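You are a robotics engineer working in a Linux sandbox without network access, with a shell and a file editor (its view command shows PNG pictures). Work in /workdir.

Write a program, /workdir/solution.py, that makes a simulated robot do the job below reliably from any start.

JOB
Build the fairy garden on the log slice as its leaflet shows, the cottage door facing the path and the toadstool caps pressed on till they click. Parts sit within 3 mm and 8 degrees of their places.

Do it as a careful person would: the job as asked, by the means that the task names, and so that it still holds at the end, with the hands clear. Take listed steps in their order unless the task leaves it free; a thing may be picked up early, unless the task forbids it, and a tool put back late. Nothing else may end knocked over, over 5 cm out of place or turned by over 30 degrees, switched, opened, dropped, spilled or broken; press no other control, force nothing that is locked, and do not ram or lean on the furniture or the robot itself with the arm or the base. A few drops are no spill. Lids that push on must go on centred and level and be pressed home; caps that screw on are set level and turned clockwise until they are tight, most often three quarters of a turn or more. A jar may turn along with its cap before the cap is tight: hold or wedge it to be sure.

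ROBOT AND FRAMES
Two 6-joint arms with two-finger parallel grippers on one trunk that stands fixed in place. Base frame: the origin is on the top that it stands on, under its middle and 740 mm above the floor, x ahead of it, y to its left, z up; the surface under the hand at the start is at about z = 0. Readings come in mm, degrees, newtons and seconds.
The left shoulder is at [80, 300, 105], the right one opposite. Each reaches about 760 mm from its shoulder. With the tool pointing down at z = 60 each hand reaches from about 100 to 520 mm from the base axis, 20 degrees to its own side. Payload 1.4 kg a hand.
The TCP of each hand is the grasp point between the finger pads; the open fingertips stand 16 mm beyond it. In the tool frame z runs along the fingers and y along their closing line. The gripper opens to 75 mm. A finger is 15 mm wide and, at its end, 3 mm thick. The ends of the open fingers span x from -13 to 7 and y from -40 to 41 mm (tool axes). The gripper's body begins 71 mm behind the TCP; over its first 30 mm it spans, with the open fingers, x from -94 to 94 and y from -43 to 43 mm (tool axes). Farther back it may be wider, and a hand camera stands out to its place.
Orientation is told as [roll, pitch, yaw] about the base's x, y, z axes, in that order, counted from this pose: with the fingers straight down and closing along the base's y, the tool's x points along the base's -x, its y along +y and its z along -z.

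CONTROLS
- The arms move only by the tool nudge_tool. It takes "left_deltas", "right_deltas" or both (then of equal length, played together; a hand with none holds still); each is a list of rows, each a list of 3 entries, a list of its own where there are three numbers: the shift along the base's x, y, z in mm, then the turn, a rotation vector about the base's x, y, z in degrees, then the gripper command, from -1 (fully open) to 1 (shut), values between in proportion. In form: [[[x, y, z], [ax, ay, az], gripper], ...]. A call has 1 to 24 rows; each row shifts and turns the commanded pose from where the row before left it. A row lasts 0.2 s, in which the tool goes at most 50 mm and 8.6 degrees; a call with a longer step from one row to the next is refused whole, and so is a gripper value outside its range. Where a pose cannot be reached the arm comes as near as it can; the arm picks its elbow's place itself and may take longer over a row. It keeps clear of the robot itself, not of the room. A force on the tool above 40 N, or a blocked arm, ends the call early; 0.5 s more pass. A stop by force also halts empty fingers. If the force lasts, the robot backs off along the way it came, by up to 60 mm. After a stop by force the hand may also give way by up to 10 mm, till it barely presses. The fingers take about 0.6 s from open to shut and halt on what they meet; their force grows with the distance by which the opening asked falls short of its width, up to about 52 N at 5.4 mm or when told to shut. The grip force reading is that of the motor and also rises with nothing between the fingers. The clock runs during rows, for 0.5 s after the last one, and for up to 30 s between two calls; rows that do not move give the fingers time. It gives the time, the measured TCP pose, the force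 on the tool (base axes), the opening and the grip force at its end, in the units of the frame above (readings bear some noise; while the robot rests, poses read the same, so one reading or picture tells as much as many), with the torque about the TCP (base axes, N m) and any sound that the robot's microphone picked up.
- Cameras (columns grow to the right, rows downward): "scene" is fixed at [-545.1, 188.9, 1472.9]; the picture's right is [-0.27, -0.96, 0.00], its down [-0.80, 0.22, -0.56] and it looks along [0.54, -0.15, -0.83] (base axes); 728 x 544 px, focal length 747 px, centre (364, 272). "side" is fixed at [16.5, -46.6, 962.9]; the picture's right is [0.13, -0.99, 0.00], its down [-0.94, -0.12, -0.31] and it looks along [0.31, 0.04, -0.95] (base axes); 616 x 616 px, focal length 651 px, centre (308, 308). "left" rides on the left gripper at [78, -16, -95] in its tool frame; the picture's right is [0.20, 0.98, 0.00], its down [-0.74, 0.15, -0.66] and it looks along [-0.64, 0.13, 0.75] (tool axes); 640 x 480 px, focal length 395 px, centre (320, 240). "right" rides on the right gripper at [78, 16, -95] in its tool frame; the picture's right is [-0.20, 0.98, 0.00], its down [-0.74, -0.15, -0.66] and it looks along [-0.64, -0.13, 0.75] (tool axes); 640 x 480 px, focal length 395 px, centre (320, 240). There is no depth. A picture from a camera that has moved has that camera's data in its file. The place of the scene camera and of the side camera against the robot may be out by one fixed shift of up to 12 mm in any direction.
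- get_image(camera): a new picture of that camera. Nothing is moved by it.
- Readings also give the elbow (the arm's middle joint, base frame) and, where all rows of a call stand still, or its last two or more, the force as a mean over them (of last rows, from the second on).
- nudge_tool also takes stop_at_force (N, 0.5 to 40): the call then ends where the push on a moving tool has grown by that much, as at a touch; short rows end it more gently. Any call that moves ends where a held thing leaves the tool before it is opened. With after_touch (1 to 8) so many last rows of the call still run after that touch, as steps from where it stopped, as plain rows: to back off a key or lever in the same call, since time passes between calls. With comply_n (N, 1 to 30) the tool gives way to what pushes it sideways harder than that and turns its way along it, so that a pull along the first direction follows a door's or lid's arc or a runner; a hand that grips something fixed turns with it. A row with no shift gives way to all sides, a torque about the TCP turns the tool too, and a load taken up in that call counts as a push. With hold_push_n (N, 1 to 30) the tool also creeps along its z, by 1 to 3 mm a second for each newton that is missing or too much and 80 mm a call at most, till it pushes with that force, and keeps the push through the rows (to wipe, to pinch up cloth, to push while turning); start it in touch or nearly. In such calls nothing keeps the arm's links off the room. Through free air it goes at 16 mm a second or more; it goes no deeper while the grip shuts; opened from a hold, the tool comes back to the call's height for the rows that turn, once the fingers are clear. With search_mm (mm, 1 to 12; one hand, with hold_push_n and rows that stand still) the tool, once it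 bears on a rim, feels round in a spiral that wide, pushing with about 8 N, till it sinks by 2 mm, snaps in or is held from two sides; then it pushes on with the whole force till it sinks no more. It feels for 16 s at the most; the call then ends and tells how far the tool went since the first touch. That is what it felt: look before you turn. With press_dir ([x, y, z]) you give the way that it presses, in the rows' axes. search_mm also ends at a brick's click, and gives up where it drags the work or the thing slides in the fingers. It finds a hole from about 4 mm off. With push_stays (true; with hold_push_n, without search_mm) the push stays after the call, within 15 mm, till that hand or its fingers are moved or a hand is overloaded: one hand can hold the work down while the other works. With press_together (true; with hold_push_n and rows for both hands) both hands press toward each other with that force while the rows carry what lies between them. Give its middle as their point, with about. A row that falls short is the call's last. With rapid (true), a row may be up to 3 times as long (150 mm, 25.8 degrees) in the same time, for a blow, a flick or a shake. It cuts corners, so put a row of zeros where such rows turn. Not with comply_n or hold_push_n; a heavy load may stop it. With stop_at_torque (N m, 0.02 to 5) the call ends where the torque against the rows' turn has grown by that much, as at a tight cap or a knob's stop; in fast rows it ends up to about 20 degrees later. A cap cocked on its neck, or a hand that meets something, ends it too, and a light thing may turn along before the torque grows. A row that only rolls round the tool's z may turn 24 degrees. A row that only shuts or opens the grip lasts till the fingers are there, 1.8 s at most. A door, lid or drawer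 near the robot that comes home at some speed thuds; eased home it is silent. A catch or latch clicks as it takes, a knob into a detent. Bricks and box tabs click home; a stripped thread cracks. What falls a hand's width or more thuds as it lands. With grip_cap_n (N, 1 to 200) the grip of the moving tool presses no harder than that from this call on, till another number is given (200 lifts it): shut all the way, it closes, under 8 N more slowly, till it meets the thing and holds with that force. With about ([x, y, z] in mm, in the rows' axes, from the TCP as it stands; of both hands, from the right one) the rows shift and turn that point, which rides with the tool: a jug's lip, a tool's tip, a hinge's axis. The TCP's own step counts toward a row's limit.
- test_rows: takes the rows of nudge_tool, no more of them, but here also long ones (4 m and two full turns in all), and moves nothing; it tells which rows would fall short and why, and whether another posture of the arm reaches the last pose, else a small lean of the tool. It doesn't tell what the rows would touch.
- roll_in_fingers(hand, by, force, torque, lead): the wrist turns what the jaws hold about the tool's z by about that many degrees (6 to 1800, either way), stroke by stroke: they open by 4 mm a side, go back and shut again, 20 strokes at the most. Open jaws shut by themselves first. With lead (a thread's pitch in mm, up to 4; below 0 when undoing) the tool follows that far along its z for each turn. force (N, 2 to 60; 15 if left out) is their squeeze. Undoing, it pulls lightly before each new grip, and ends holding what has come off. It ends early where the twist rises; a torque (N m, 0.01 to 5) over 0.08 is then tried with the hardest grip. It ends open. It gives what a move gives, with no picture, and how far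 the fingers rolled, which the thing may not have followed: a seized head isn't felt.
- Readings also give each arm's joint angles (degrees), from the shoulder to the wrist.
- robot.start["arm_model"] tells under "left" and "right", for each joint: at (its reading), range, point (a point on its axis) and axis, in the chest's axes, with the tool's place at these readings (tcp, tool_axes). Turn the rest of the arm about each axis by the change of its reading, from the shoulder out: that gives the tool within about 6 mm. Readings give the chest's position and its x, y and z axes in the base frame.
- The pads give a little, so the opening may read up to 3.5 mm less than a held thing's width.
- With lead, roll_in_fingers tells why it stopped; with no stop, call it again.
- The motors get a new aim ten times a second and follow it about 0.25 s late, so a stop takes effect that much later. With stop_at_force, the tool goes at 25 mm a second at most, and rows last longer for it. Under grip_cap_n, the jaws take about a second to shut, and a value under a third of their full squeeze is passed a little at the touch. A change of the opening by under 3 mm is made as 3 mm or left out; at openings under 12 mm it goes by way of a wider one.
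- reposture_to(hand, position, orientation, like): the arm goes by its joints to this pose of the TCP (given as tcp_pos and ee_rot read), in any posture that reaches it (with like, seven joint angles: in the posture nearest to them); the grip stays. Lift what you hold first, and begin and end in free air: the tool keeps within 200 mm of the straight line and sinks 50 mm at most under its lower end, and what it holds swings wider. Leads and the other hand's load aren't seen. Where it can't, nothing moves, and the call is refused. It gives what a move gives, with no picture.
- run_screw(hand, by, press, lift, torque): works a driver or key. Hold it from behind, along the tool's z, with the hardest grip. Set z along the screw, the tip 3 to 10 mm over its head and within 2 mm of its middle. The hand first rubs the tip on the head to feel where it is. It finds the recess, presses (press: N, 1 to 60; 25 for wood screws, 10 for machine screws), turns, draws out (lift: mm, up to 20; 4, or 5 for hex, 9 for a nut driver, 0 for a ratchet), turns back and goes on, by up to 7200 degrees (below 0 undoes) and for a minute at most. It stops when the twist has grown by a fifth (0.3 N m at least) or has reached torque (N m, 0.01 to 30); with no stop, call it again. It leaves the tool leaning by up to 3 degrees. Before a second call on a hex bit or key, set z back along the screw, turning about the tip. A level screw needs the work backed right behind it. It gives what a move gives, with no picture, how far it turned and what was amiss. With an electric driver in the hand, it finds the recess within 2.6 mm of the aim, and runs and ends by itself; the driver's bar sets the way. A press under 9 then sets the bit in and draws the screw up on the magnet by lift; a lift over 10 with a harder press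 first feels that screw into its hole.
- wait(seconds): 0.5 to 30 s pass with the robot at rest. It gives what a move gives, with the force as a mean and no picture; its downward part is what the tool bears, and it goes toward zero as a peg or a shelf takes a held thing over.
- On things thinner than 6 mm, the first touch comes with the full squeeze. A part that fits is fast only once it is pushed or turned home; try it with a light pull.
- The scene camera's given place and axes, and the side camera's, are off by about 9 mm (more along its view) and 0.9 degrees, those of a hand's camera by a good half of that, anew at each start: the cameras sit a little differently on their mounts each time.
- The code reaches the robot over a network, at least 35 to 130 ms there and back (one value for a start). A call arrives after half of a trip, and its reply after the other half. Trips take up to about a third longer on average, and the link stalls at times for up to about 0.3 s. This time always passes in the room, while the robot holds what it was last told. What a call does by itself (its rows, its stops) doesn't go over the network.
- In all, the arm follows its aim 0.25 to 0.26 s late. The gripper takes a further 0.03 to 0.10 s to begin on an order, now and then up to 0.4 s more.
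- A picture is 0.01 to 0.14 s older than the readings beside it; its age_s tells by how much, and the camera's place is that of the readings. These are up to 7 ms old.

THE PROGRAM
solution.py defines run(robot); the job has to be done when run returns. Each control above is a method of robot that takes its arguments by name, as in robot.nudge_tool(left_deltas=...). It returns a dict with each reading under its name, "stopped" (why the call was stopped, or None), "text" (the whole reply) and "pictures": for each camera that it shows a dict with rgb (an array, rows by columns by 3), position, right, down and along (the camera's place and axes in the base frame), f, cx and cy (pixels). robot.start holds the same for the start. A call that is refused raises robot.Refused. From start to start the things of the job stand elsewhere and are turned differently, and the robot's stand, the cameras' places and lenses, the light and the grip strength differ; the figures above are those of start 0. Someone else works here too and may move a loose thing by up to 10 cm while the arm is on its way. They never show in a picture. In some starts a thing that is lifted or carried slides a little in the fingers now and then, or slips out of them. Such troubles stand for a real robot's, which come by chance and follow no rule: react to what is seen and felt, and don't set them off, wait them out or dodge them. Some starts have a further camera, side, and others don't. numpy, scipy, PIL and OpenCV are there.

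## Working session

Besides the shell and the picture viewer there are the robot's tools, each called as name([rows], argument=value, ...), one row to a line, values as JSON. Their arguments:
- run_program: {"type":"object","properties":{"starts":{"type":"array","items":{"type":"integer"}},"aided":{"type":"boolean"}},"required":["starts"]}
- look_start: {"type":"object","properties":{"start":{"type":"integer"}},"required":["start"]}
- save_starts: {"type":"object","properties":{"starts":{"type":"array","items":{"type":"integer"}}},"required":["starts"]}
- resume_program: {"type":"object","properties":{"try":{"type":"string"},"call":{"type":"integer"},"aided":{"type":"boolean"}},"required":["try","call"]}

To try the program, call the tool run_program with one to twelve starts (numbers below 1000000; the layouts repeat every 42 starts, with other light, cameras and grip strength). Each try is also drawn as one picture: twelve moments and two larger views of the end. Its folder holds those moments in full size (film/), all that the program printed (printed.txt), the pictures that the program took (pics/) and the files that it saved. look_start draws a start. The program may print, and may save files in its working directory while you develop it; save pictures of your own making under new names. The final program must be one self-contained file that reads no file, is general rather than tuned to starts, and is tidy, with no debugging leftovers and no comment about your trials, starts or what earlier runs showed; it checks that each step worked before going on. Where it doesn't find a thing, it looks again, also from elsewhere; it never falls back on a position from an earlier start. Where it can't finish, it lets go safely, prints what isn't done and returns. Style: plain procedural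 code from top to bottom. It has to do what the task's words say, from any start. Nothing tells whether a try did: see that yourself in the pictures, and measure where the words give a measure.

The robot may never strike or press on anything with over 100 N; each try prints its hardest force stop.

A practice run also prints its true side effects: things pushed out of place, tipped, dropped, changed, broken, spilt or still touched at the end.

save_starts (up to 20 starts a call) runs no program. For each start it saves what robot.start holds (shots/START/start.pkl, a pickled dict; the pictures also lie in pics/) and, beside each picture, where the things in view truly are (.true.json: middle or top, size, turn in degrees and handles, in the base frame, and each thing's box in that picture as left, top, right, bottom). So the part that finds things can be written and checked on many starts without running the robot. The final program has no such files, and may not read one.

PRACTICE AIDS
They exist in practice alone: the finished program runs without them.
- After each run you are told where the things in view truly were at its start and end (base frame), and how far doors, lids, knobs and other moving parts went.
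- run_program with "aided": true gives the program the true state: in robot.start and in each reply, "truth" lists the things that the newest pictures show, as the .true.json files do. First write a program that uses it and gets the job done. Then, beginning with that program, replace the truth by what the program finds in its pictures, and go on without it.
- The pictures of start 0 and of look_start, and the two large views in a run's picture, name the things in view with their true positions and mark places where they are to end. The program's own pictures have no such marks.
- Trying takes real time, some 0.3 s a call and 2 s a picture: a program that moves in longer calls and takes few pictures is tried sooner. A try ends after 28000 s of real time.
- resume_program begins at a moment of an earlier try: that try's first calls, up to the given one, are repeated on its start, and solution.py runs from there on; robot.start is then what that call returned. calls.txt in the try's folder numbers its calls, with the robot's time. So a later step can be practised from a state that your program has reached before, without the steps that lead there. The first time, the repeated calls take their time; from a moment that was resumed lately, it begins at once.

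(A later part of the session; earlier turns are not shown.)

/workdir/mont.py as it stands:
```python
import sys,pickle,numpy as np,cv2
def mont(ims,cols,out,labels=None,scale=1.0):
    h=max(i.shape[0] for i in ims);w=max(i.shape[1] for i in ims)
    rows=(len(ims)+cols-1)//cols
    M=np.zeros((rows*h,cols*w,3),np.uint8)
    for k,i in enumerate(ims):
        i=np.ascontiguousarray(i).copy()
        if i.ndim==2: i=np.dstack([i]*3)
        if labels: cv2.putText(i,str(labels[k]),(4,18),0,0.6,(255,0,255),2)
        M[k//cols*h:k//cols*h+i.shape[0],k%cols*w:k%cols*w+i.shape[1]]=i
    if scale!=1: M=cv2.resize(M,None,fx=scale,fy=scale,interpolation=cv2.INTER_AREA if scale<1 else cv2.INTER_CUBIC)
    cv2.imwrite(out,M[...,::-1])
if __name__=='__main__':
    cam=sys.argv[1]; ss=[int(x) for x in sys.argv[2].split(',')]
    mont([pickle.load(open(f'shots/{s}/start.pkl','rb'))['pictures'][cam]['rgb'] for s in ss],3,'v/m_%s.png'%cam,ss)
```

View /workdir/v/m_side.png

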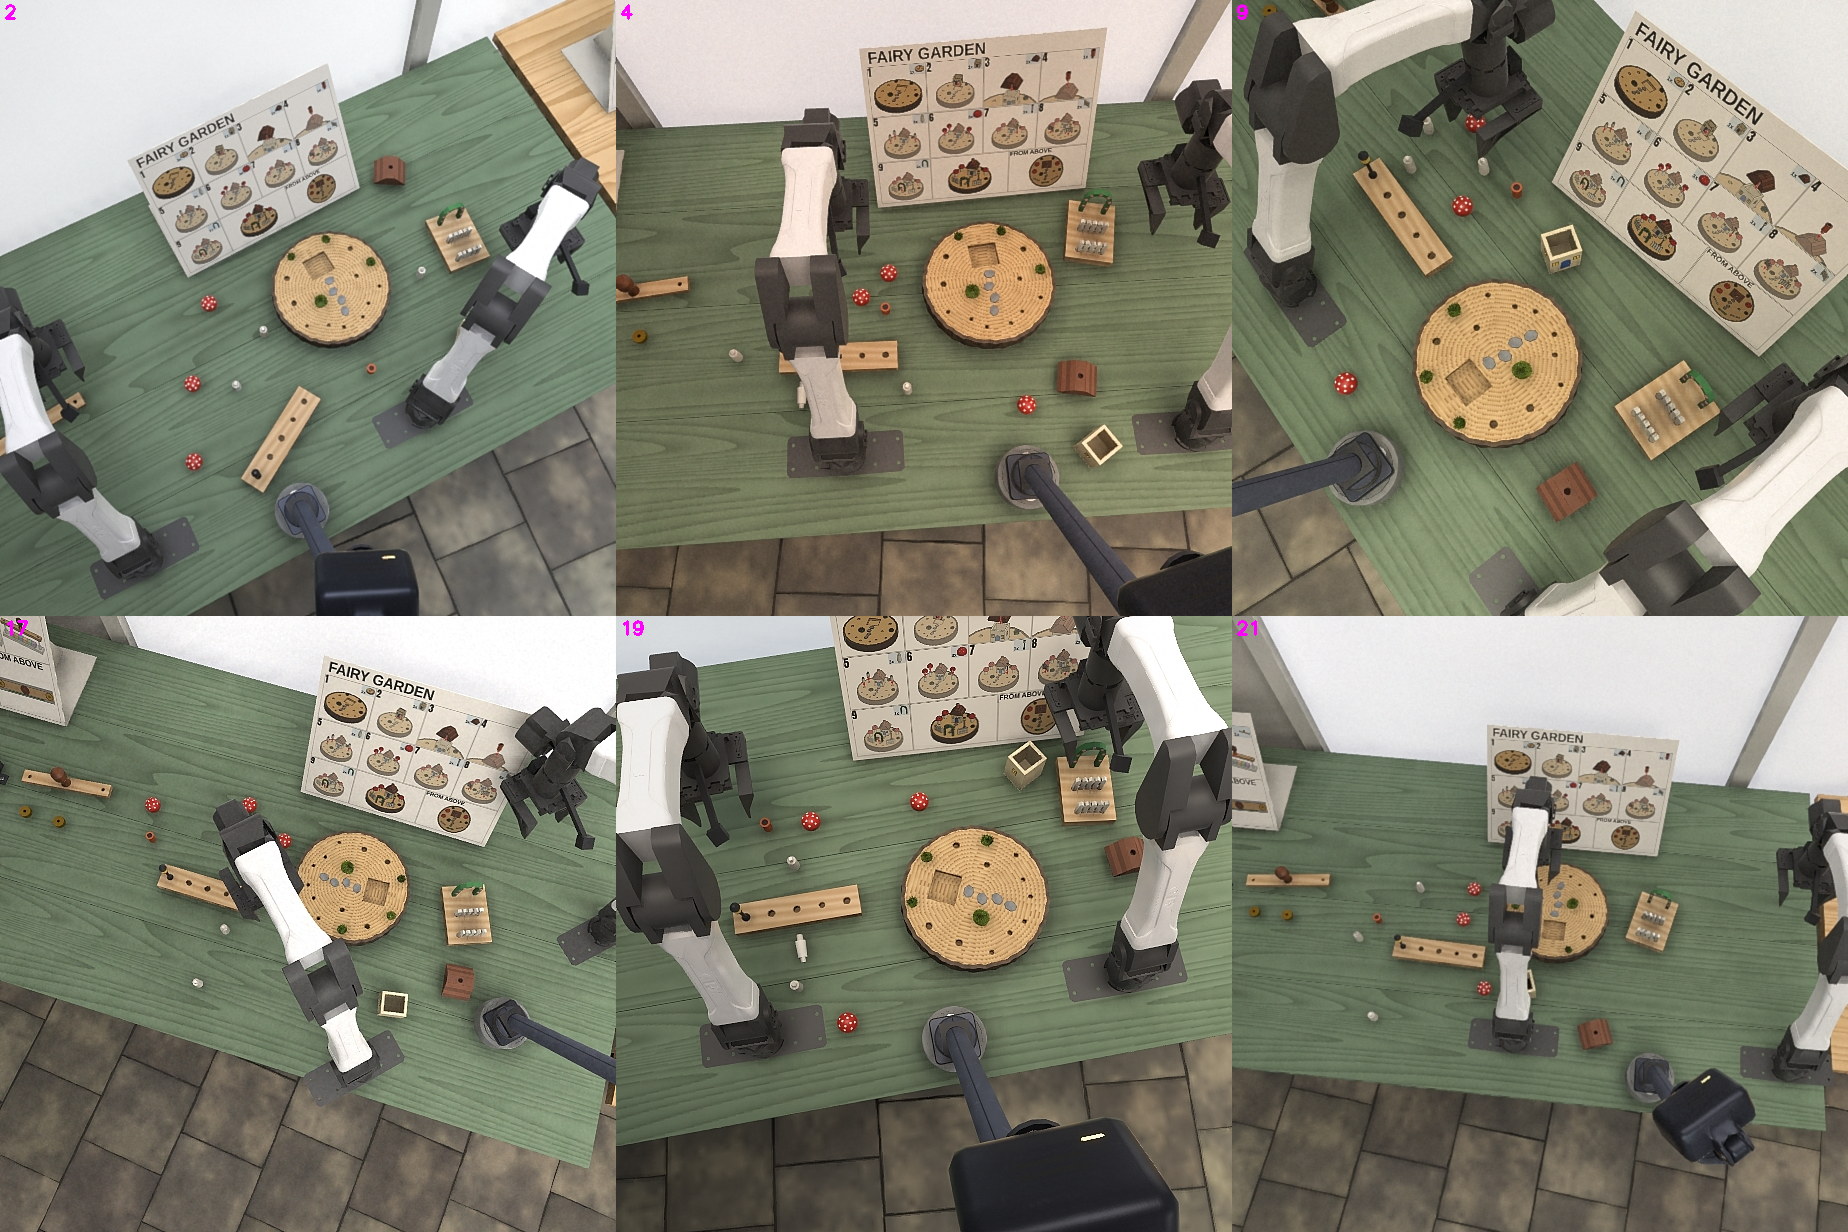

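View /workdir/v/m_scene.png

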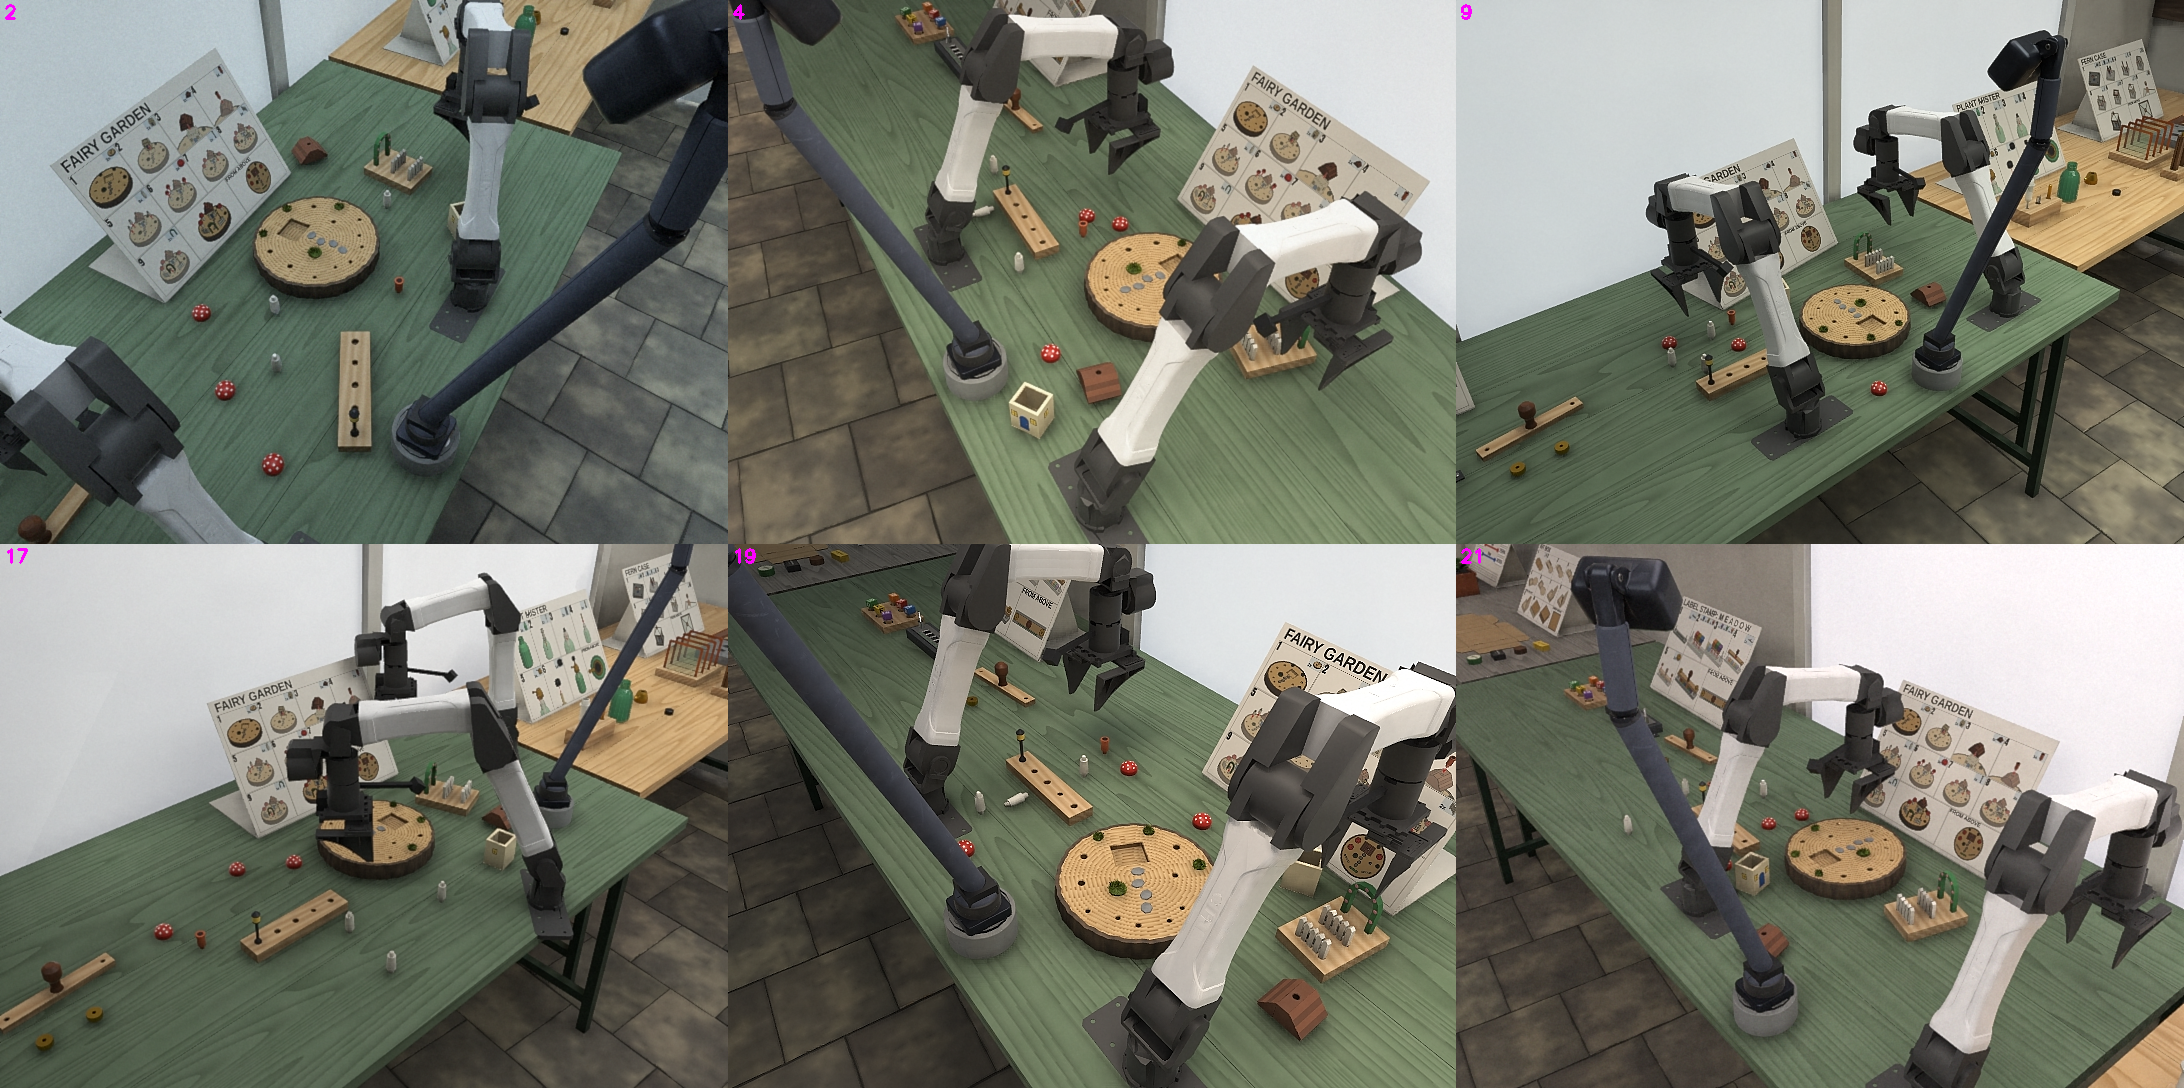

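```bash
cd /workdir; cat > base.py <<'E'
import numpy as np, pickle, time
from scipy.spatial.transform import Rotation as Rot
R0=np.diag([-1.,1.,-1.])
def ee2R(e): return Rot.from_euler('xyz',e,degrees=True).as_matrix()@R0
def R2ee(R): return Rot.from_matrix(R@R0.T).as_euler('xyz',degrees=True)
def rv(v): return Rot.from_rotvec(np.radians(v)).as_matrix()
def vr(R): return np.degrees(Rot.from_matrix(R).as_rotvec())
class S: pass
G=S(); G.log=[]; 
def init(robot):
    G.robot=robot; G.last=robot.start; G.grip={'left':-1.,'right':-1.}
def pose(h): return np.array(G.last[h+'_tcp_pos']),ee2R(G.last[h+'_ee_rot'])
def call(name,**kw):
    r=getattr(G.robot,name)(**kw)
    if 'left_tcp_pos' in r: G.last=r
    G.log.append((name,kw,r))
    return r
def rel(h,dp,dr=(0,0,0),grip=None,step=30,rstep=7,still=0,**kw):
    if grip is not None: G.grip[h]=grip
    dp=np.array(dp,float);dr=np.array(dr,float)
    n=max(1,int(np.ceil(max(np.linalg.norm(dp)/step,np.linalg.norm(dr)/rstep))))
    rows=[[list(dp/n),list(dr/n),G.grip[h]]]*n+[[[0,0,0],[0,0,0],G.grip[h]]]*still
    while rows:
        r=call('nudge_tool',**{h+'_deltas':rows[:24]},**kw); rows=rows[24:]
        if r['stopped']: print('STOP',r['stopped']); break
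    return r
def goto(h,p,R,**kw):
    p0,Rc=pose(h)
    return rel(h,np.array(p)-p0,vr(R@Rc.T),**kw)
def show(h,tag=''):
    r=G.last
    print(tag,r['time_s'],r[h+'_tcp_pos'],r[h+'_ee_rot'],'F',r[h+'_contact_force'],'w',r[h+'_grip_width'],r[h+'_gripper_force'],'q',r[h+'_joint angles'],r['stopped'])
def snap(c): return call('get_image',camera=c)
def save(): pickle.dump((G.robot.start,G.log),open('log.pkl','wb'))
E
cat > e1.py <<'E'
def run(robot):
    init(robot)
    print(robot.start.keys()); print(robot.start['truth'])
    h='right'
    r=rel(h,[0,0,100]); show(h); print(r['text']); print(r.keys(), list(r['pictures']))
    r=rel(h,[0,0,0]); show(h)
    r=rel(h,[0,0,0]); show(h)
    r=rel(h,[0,0,0],still=3); show(h)
    t=time.time()
    r=robot.test_rows(right_deltas=[[[0,0,50],[0,0,0],-1],[[900,0,0],[0,0,0],-1]]); print(r)
    # leaflet
    for y in (-330,-260,-190,-120):
      for z,x in ((230,440),(140,400)):
        goto(h,[x,y,z],ee2R([0,-25,0])); show(h,'leaf'); r=snap(h)
    print(r['text'],r.keys())
    goto(h,[300,-250,250],ee2R([0,0,0]));show(h)
    goto(h,[340,-250,200],ee2R([0,35,0]));show(h); snap(h)
    save()
E
cat base.py e1.py > solution.py
```

```text
(no output)
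```

run_program(starts=[23], aided=true)

```text
start 23: the program ran to its end; ended at 19 s after 24 calls; force stops 0; side effects: none; picture: runs/005_start23/film.png
truly, at the start (base frame, mm): log slice middle [249.0, -192.0, 23.0], turned 1.0 degrees; fairy cottage middle [279.0, -543.0, 30.0], turned -24.0 degrees; cottage roof middle [183.0, -421.0, 19.0], turned 147.0 degrees; chimney pot middle [177.0, 163.0, 17.0], turned 104.0 degrees; toy lantern middle [242.0, 189.0, 49.0], turned -90.0 degrees; toadstool stem middle [321.0, 158.0, 24.0], turned -17.0 degrees; toadstool stem middle [112.0, -1.0, 24.0], turned -12.0 degrees; toadstool stem middle [451.0, -81.0, 24.0], turned -81.0 degrees; picket fence middle [357.0, -400.0, 31.0], turned -99.0 degrees; picket fence middle [401.0, -407.0, 31.0], turned -99.0 degrees; rose arch middle [444.0, -414.0, 50.0], turned -99.0 degrees; toadstool cap middle [119.0, 190.0, 10.0], turned -93.0 degrees; toadstool cap middle [451.0, 34.0, 10.0], turned -50.0 degrees; toadstool cap middle [470.0, 122.0, 10.0], turned 137.0 degrees; fence holder middle [401.0, -407.0, 10.0], turned -99.0 degrees; fairy garden leaflet middle [610.0, -256.0, 133.0], turned -84.0 degrees
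truly, at the end (base frame, mm): log slice middle [249.0, -192.0, 23.0], turned 1.0 degrees; fairy cottage middle [279.0, -543.0, 30.0], turned -24.0 degrees; cottage roof middle [183.0, -421.0, 19.0], turned 147.0 degrees; chimney pot middle [177.0, 163.0, 17.0], turned 104.0 degrees; toy lantern middle [242.0, 189.0, 49.0], turned -90.0 degrees; toadstool stem middle [321.0, 158.0, 24.0], turned -17.0 degrees; toadstool stem middle [112.0, -1.0, 24.0], turned -12.0 degrees; toadstool stem middle [451.0, -81.0, 24.0], turned -81.0 degrees; picket fence middle [357.0, -400.0, 31.0], turned -99.0 degrees; picket fence middle [401.0, -407.0, 31.0], turned -99.0 degrees; rose arch middle [444.0, -414.0, 50.0], turned -99.0 degrees; toadstool cap middle [119.0, 190.0, 10.0], turned -93.0 degrees; toadstool cap middle [451.0, 34.0, 10.0], turned -50.0 degrees; toadstool cap middle [470.0, 122.0, 10.0], turned 137.0 degrees; handle bar middle [382.0, 490.0, 32.0], turned -84.0 degrees; thumb nut middle [292.0, 470.0, 7.0], turned -90.0 degrees
7.0]}, {'name': 'picket fence', 'centre': [357.0, -400.0, 31.0], 'size': [52.0, 7.0, 44.0], 'yaw': -99.0, 'tilt': 0, 'foot_top_z': [9.0, 53.0]}, {'name': 'picket fence', 'centre': [401.0, -407.0, 31.0], 'size': [52.0, 7.0, 44.0], 'yaw': -99.0, 'tilt': 0, 'foot_top_z': [9.0, 53.0]}, {'name': 'rose arch', 'centre': [444.0, -414.0, 50.0], 'size': [52.0, 10.0, 81.0], 'yaw': -99.0, 'tilt': 0, 'foot_top_z': [9.0, 90.0]}, {'name': 'toadstool cap', 'centre': [119.0, 190.0, 10.0], 'size': [32.0, 32.0, 19.0], 'yaw': -93.0, 'tilt': 0, 'foot_top_z': [0.0, 19.0]}, {'name': 'toadstool cap', 'centre': [451.0, 34.0, 10.0], 'size': [32.0, 32.0, 19.0], 'yaw': -50.0, 'tilt': 0, 'foot_top_z': [0.0, 19.0]}, {'name': 'toadstool cap', 'centre': [470.0, 122.0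, 10.0], 'size': [32.0, 32.0, 19.0], 'yaw': 137.0, 'tilt': 0, 'foot_top_z': [0.0, 19.0]}, {'name': 'fence holder', 'centre': [401.0, -407.0, 10.0], 'size': [90.0, 124.0, 20.0], 'yaw': -99.0, 'tilt': 0, 'foot_top_z': [0.0, 20.0]}, {'name': 'fairy garden leaflet', 'centre': [610.0, -256.0, 133.0], 'size': [420.0, 193.0, 265.0], 'yaw': -84.0, 'tilt': 0, 'foot_top_z': [0.0, 265.0]}], 'pictures': {}}
leaf 5.5 [437.6, -330.3, 227.9] [0.0, -24.2, -0.3] F [1.2, 0.2, 1.8] w 75.0 0.1 q [-4.9, 15.8, 0.0, 63.1, 77.0, 88.1, -4.2] None
leaf 7.0 [399.2, -331.6, 143.0] [-0.1, -25.0, 0.2] F [2.7, 0.4, 0.5] w 75.0 0.0 q [-5.8, 1.6, 0.0, 99.8, 53.7, 87.6, -5.5] None
leaf 8.5 [440.2, -259.2, 229.5] [0.2, -25.3, 0.4] F [-1.8, 0.5, -2.8] w 75.0 0.0 q [6.5, 15.5, 0.0, 63.3, 75.9, 92.4, 5.6] None
leaf 10.0 [401.7, -260.9, 139.3] [-0.1, -25.0, 0.0] F [1.7, 0.9, 0.4] w 75.0 0.0 q [7.2, 2.3, 0.0, 99.9, 53.0, 93.1, 6.6] None
leaf 11.7 [438.7, -189.6, 229.5] [0.0, -25.3, -0.1] F [-2.2, -0.9, -2.3] w 75.0 0.0 q [17.7, 19.6, 0.0, 57.8, 78.5, 97.5, 16.2] None
leaf 13.1 [400.4, -189.9, 139.2] [-0.2, -24.5, 0.1] F [1.1, 1.4, -0.1] w 75.0 0.0 q [19.5, 6.4, 0.0, 95.3, 55.2, 98.1, 17.8] None
leaf 15.2 [439.4, -119.0, 229.9] [0.4, -25.1, -0.4] F [-2.9, -1.3, -2.5] w 75.0 0.1 q [27.3, 29.3, 0.0, 42.9, 85.2, 101.0, 25.4] None
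leaf 16.7 [401.0, -120.9, 140.5] [-0.1, -24.9, 0.1] F [1.1, 1.3, 0.4] w 75.0 0.1 q [30.0, 13.0, 0.0, 87.0, 58.1, 102.3, 27.6] None
taken dict_keys(['stopped', 'text', 'taken', 'truth', 'pictures'])
 18.4 [336.2, -202.5, 207.1] [-0.4, -9.3, 0.0] F [0.1, 0.5, 0.5] w 75.0 0.2 q [18.6, 8.8, 0.0, 75.2, 87.3, 93.3, 18.4] None
 19.2 [335.9, -203.2, 206.9] [-0.1, -9.1, -0.1] F [0.8, 0.4, 0.1] w 75.0 0.0 q [18.3, 8.8, 0.0, 75.1, 87.4, 93.0, 18.2] None
```

```bash
cd /workdir/runs/005_start23; ls . pics film | head -70; cut -c1-400 printed.txt | head -40; cat calls.txt | cut -c1-200 | head; python3 -c "
import pickle
s,l=pickle.load(open('log.pkl','rb'))
print({k:v for k,v in l[4][2].items() if k!='truth'})
print({k:v for k,v in l[5][2].items() if k not in('truth','pictures')})
print({k:v for k,v in l[6][2].items() if k not in('truth','pictures')}, l[5][2]['pictures'].keys(), l[6][2]['truth'])
" | cut -c1-3000
```

```text
.:
calls.txt
film
film.png
log.pkl
pics
printed.txt
solution.py

film:
00_0s.png
01_0s.png
02_5s.png
03_5s.png
04_5s.png
05_12s.png
06_12s.png
07_17s.png
08_17s.png
09_17s.png
10_19s.png
11_19s.png

pics:
000_left.json
000_left.png
000_right.json
000_right.png
000_scene.json
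000_scene.png
000_side.json
000_side.png
008_right.json
008_right.png
010_right.json
010_right.png
012_right.json
012_right.png
014_right.json
014_right.png
017_right.json
017_right.png
019_right.json
019_right.png
021_right.json
021_right.png
024_right.json
024_right.png
027_right.json
027_right.png
dict_keys(['stopped', 'text', 'time_s', 'left_tcp_pos', 'left_ee_rot', 'left_contact_force', 'left_torque', 'left_grip_width', 'left_gripper_force', 'left_joint angles', 'left_elbow', 'right_tcp_pos', 'right_ee_rot', 'right_contact_force', 'right_torque', 'right_grip_width', 'right_gripper_force', 'right_joint angles', 'right_elbow', 'chest position', 'chest axes', 'truth', 'pictures', 'arm_model'
[{'name': 'log slice', 'centre': [249.0, -192.0, 23.0], 'size': [240.0, 240.0, 45.0], 'yaw': 1.0, 'tilt': 0, 'foot_top_z': [0.0, 45.0]}, {'name': 'fairy cottage', 'centre': [279.0, -543.0, 30.0], 'size': [50.0, 44.0, 60.0], 'yaw': -24.0, 'tilt': 0, 'foot_top_z': [0.0, 60.0]}, {'name': 'cottage roof', 'centre': [183.0, -421.0, 19.0], 'size': [66.0, 54.0, 38.0], 'yaw': 147.0, 'tilt': 0, 'foot_top_z'
 1.0 [399.0, -297.3, 145.4] [0.1, 1.0, -0.1] F [-0.5, 0.2, -0.4] w 75.0 0.0 q [0.4, 26.8, 0.0, 66.8, 87.4, 89.9, 0.4] None
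time_s: 1.0
left_tcp_pos: [396.2, 296.9, 112.9]
left_ee_rot: [-0.2, 1.5, -0.1]
left_contact_force: [0.0, -0.1, -0.4]
left_torque: [0.01, 0.02, -0.01]
left_grip_width: 75.0
left_gripper_force: 0.0
left_joint angles: [0.4, 25.7, 0.0, 76.1, 79.8, 89.8, 0.4]
left_elbow: [194.1, 299.0, 342.9]
right_tcp_pos: [399.0, -297.3, 145.4]
right_ee_rot: [0.1, 1.0, -0.1]
right_contact_force: [-0.5, 0.2, -0.4]
right_torque: [0.04, 0.01, -0.01]
right_grip_width: 75.0
right_gripper_force: 0.0
right_joint angles: [0.4, 26.8, 0.0, 66.8, 87.4, 89.9, 0.4]
right_elbow: [199.0, -299.0, 341.0]
right hand out of reach, approached as far as the arm can: row 2 (row 2: joint 4 at its end (1 is at the shoulder); short by 24.0 mm and 0.0 degrees)
right joints allow a turn about the tool's z of: [120.0, -120.0]
chest position: [0.1, 0.1, 105.0]
chest axes: [[1.0, 0.0, 0.0], [0.0, 1.0, 0.0], [0.0, 0.0, 1.0]]
dict_keys(['stopped', 'text', 'time_s', 'left_tcp_pos', 'left_ee_rot', 'left_contact_force', 'left_torque', 'left_grip_width', 'left_gripper_force', 'left_joint angles', 'left_elbow', 'right_tcp_pos', 'right_ee_rot', 'right_contact_force', 'right_torque', 'right_grip_width', 'right_gripper_force', 'right_joint angles', 'right_elbow', 'right hand out of reach, approached as far as the arm can', "ri
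 1.8 [398.9, -297.3, 145.5] [0.1, 1.0, -0.1] F [-1.2, 0.2, -0.5] w 75.0 0.2 q [0.4, 26.8, 0.0, 66.8, 87.4, 89.9, 0.4] None
 2.6 [399.0, -297.3, 145.5] [0.1, 1.0, -0.1] F [-0.8, -0.7, 0.5] w 75.0 0.1 q [0.4, 26.8, 0.0, 66.8, 87.4, 89.9, 0.4] None
 4.0 [399.0, -297.3, 145.5] [0.1, 1.0, -0.1] F [-1.0, -0.4, -0.8] w 75.0 0.0 q [0.4, 26.8, 0.0, 66.8, 87.4, 89.9, 0.4] None
{'stopped': None, 'text': 'right hand would fall short: row 1, 2 (row 1: joint 4 at its end (1 is at the shoulder); short by 49.0 mm and 0.0 degrees; no clear posture reaches the last pose from here)', 'right hand would fall short': 'row 1, 2 (row 1: joint 4 at its end (1 is at the shoulder); short by 49.0 mm and 0.0 degrees; no clear posture reaches the last pose from here)', 'truth': [{'name': '
leaf 5.5 [437.6, -330.3, 227.9] [0.0, -24.2, -0.3] F [1.2, 0.2, 1.8] w 75.0 0.1 q [-4.9, 15.8, 0.0, 63.1, 77.0, 88.1, -4.2] None
leaf 7.0 [399.2, -331.6, 143.0] [-0.1, -25.0, 0.2] F [2.7, 0.4, 0.5] w 75.0 0.0 q [-5.8, 1.6, 0.0, 99.8, 53.7, 87.6, -5.5] None
leaf 8.5 [440.2, -259.2, 229.5] [0.2, -25.3, 0.4] F [-1.8, 0.5, -2.8] w 75.0 0.0 q [6.5, 15.5, 0.0, 63.3, 75.9, 92.4, 5.6] None
leaf 10.0 [401.7, -260.9, 139.3] [-0.1, -25.0, 0.0] F [1.7, 0.9, 0.4] w 75.0 0.0 q [7.2, 2.3, 0.0, 99.9, 53.0, 93.1, 6.6] None
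leaf 11.7 [438.7, -189.6, 229.5] [0.0, -25.3, -0.1] F [-2.2, -0.9, -2.3] w 75.0 0.0 q [17.7, 19.6, 0.0, 57.8, 78.5, 97.5, 16.2] None
leaf 13.1 [400.4, -189.9, 139.2] [-0.2, -24.5, 0.1] F [1.1, 1.4, -0.1] w 75.0 0.0 q [19.5, 6.4, 0.0, 95.3, 55.2, 98.1, 17.8] None
leaf 15.2 [439.4, -119.0, 229.9] [0.4, -25.1, -0.4] F [-2.9, -1.3, -2.5] w 75.0 0.1 q [27.3, 29.3, 0.0, 42.9, 85.2, 101.0, 25.4] None
leaf 16.7 [401.0, -120.9, 140.5] [-0.1, -24.9, 0.1] F [1.1, 1.3, 0.4] w 75.0 0.1 q [30.0, 13.0, 0.0, 87.0, 58.1, 102.3, 27.6] None
taken dict_keys(['stopped', 'text', 'taken', 'truth', 'pictures'])
 18.4 [336.2, -202.5, 207.1] [-0.4, -9.3, 0.0] F [0.1, 0.5, 0.5] w 75.0 0.2 q [18.6, 8.8, 0.0, 75.2, 87.3, 93.3, 18.4] None
 19.2 [335.9, -203.2, 206.9] [-0.1, -9.1, -0.1] F [0.8, 0.4, 0.1] w 75.0 0.0 q [18.3, 8.8, 0.0, 75.1, 87.4, 93.0, 18.2] None
1 1.0 s nudge_tool
2 1.8 s nudge_tool
3 2.6 s nudge_tool
4 4.0 s nudge_tool
5 4.1 s test_rows
6 5.5 s nudge_tool
7 5.5 s get_image
8 7.0 s nudge_tool
9 7.1 s get_image
10 8.5 s nudge_tool
{'stopped': None, 'text': "time_s: 5.5\nleft_tcp_pos: [396.3, 296.9, 112.9]\nleft_ee_rot: [-0.2, 1.5, -0.1]\nleft_contact_force: [0.6, -0.1, -0.2]\nleft_torque: [0.04, -0.06, -0.01]\nleft_grip_width: 75.0\nleft_gripper_force: 0.0\nleft_joint angles: [0.4, 25.7, 0.0, 76.1, 79.8, 89.8, 0.4]\nleft_elbow: [194.1, 299.0, 342.9]\nright_tcp_pos: [437.6, -330.3, 227.9]\nright_ee_rot: [0.0, -24.2, -0.3]\nright_contact_force: [1.2, 0.2, 1.8]\nright_torque: [0.01, 0.03, -0.02]\nright_grip_width: 75.0\nright_gripper_force: 0.1\nright_joint angles: [-4.9, 15.8, 0.0, 63.1, 77.0, 88.1, -4.2]\nright_elbow: [152.0, -307.9, 359.0]\nright joints allow a turn about the tool's z of: [130.0, -110.0]\nchest position: [0.1, 0.1, 105.0]\nchest axes: [[1.0, 0.0, 0.0], [0.0, 1.0, 0.0],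 [0.0, 0.0, 1.0]]", 'time_s': 5.5, 'left_tcp_pos': [396.3, 296.9, 112.9], 'left_ee_rot': [-0.2, 1.5, -0.1], 'left_contact_force': [0.6, -0.1, -0.2], 'left_torque': [0.04, -0.06, -0.01], 'left_grip_width': 75.0, 'left_gripper_force': 0.0, 'left_joint angles': [0.4, 25.7, 0.0, 76.1, 79.8, 89.8, 0.4], 'left_elbow': [194.1, 299.0, 342.9], 'right_tcp_pos': [437.6, -330.3, 227.9], 'right_ee_rot': [0.0, -24.2, -0.3], 'right_contact_force': [1.2, 0.2, 1.8], 'right_torque': [0.01, 0.03, -0.02], 'right_grip_width': 75.0, 'right_gripper_force': 0.1, 'right_joint angles': [-4.9, 15.8, 0.0, 63.1, 77.0, 88.1, -4.2], 'right_elbow': [152.0, -307.9, 359.0], "right joints allow a turn about the tool's z of": [130.0, -110.0], 'chest position': [0.1, 0.1, 105.0], 'chest axes': [[1.0, 0.0, 0.0], [0.0, 1.0, 0.0], [0.0, 0.0, 1.0]], 'pictures': {}}
{'stopped': None, 'text': 'taken', 'taken': ''}
{'stopped': None, 'text': "time_s: 7.0\nleft_tcp_pos: [396.2, 296.8, 112.9]\nleft_ee_rot: [-0.2, 1.5, -0.1]\nleft_contact_force: [-0.2, 0.0, 0.7]\nleft_torque: [-0.01, 0.0, 0.02]\nleft_grip_width: 75.0\nleft_gripper_force: 0.1\nleft_joint angles: [0.4, 25.7, 0.0, 76.1, 79.8, 89.8, 0.4]\nleft_elbow: [194.1, 299.0, 342.9]\nright_tcp_pos: [399.2, -331.6, 143.0]\nright_ee_rot: [-0.1, -25.0, 0.2]\nright_contact_force: [2.7, 0.4, 0.5]\nright_torque: [0.0, 0.03, 0.02]\nright_grip_width: 75.0\nright_gripper_force: 0.0\nright_joint angles: [-5.8, 1.6, 0.0, 99.8, 53.7, 87.6, -5.5]\nright_elbow: [87.1, -303.0, 369.0]\nright joints allow a turn about the tool's z of: [130.0, -110.0]\nchest position: [0.1, 0.1, 105.0]\nchest axes: [[1.0, 0.0, 0.0], [0.0, 1.0, 0.0], [0.0, 0.0, 1.0]]", 'time_s': 7.0, 'left_tcp_pos': [396.2, 296.8, 112.9], 'left_ee_rot': [-0.2, 1.5, -0.1], 'left_contact_force': [-0.2, 0.0, 0.7], 'left_torque':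 [-0.01, 0.0, 0.02], 'left_grip_width': 75.0, 'left_gripper_force': 0.1, 'left_joint angles': [0.4, 25.7, 0.0, 76.1, 79.8, 89.8, 0.4], 'left_elbow': [194.1, 299.0, 342.9], 'right_tcp_pos': [399.2, -331.6, 143.0], 'right_ee_rot': [-0.1, -25.0, 0.2], 'right_contact_force': [2.7, 0.4, 0.5], 'right_torque': [0.0, 0.03, 0.02], 'right_grip_width': 75.0, 'right_gripper_force': 0.0, 'right_joint angles': [-5.8, 1.6, 0.0, 99.8, 53.7, 87.6, -5.5], 'right_elbow': [87.1, -303.0, 369.0], "right joints allow a turn about the tool's z of": [130.0, -110.0], 'chest position': [0.1, 0.1, 105.0], 'chest axes': [[1.0, 0.0, 0.0], [0.0, 1.0, 0.0], [0.0, 0.0, 1.0]]} dict_keys(['right']) [{'name': 'log slice', 'centre': [249.0, -192.0, 23.0], 'size': [240.0, 240.0, 45.0], 'yaw': 1.0, 'tilt': 0, 'foot_top_z': [0.0, 45.0]}, {'name': 'fairy cottage', 'centre': [279.0, -543.0, 30.0], 'size': [50.0, 44.0, 60.0], 'yaw': -24.0, 'tilt': 0, 'foot_top_z': [0.0, 60.0]}, {'name': 'cottage roof', 'centre': [183.0, -421.0, 19.0], 'size': [66.0, 54.0, 38.0], 'yaw': 147.0, 'tilt': 0, 'foot_top_z': [0.0, 38.0]}, {'name': 'chimney pot', 'centre': [177.0, 163.0, 17.0], 'size': [17.0, 17.0, 34.0], 'yaw': 104.0, 'tilt': 0, 'foot_top_z': [0.0, 34.0]}, {'name': 'toy lantern', 'centre': [242.0, 189.0, 49.0], 'size': [16.0, 16.0, 80.0], 'yaw': -90.0, 'tilt': 0, 'foot_top_z': [9.0, 89.0]}, {'name': 'toadstool stem', 'centre': [321.0, 158.0, 24.0], 'size': [17.0, 17.0, 47.0], 'yaw': -17.0, 'tilt': 0, 'foot_top_z': [0.0, 47.0]}, {'name': 'toadstool stem', 'centre': [112.0, -1.0, 24.0], 'size': [17.0, 17.0, 47.0], 'yaw': -12.0, 'tilt': 0, 'foot_top_z': [0.0, 47.0]}, {'name': 'toadstool stem', 'centre': [451.0, -81.0, 24.0], 'size': [17.0, 17.0, 47.0], 'yaw': -81.0, 'tilt': 0, 'foot_top_z': [0.0, 47.0]}, {'name': 'picket fence',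 'centre': [357.0, -400.0, 31.0], 'size': [52.0, 7.0, 44.0], 'yaw': -99.0, 'tilt': 0, 'foot_top_z': [9.0, 53.0]}, {'name': 'picket fence', 'centre': [401.0, -407.0, 31.0], 'size': [52.0, 7.0, 44.0], 'yaw': -99.0, 'tilt': 0, 'foot_top_z': [9.0, 53.0]}, {'name': 'rose arc
```

```bash
cd /workdir; python3 -c "
from mont import *
import glob
fs=sorted(glob.glob('runs/005_start23/pics/0[0-2]*_right.png'))[1:]
print(fs)
ims=[cv2.imread(f)[::-1,::-1,::-1] for f in fs]
mont(ims,3,'v/a.png')
"
```

```text
['runs/005_start23/pics/008_right.png', 'runs/005_start23/pics/010_right.png', 'runs/005_start23/pics/012_right.png', 'runs/005_start23/pics/014_right.png', 'runs/005_start23/pics/017_right.png', 'runs/005_start23/pics/019_right.png', 'runs/005_start23/pics/021_right.png', 'runs/005_start23/pics/024_right.png', 'runs/005_start23/pics/027_right.png']
```

View /workdir/v/a.png

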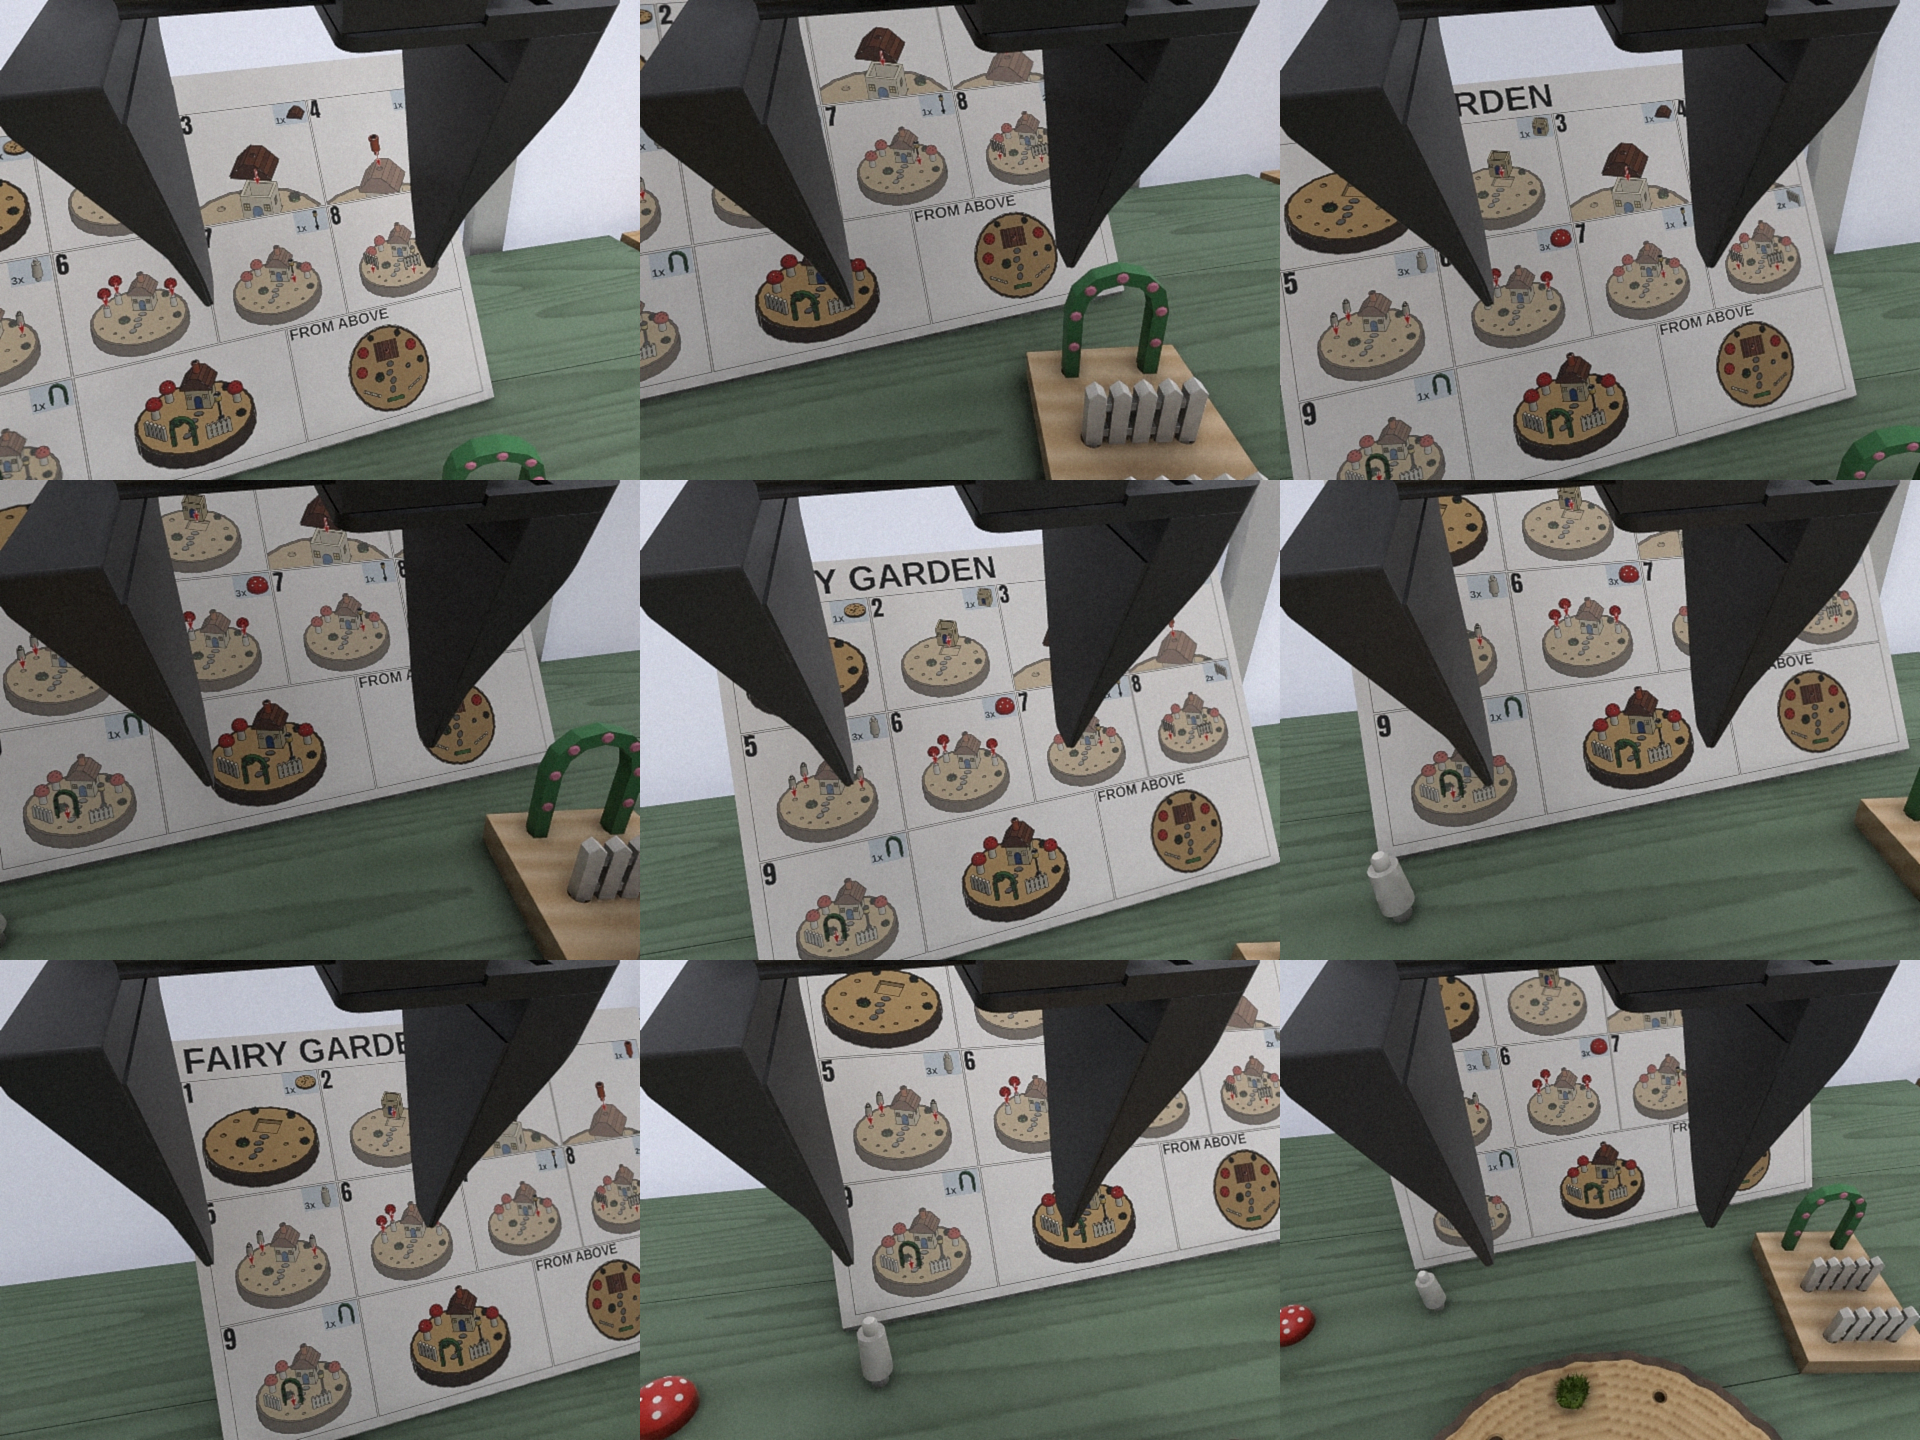

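```bash
cd /workdir; python3 -c "
from mont import *
import glob
fs=sorted(glob.glob('runs/005_start23/pics/0[0-2]*_right.png'))[1:]
ims=[cv2.imread(f)[::-1,::-1,::-1] for f in fs]
def c(i,x,y,r=70): return cv2.resize(np.clip(ims[i][y-r:y+r,x-r:x+r]*1.5,0,255).astype(np.uint8),(560,560),interpolation=cv2.INTER_CUBIC)
mont([c(0,195,408),c(0,388,368,55),c(0,255,185,55),c(0,375,170,50),c(5,135,315),c(2,482,255,50)],3,'v/a.png')
"
```

```text
(no output)
```

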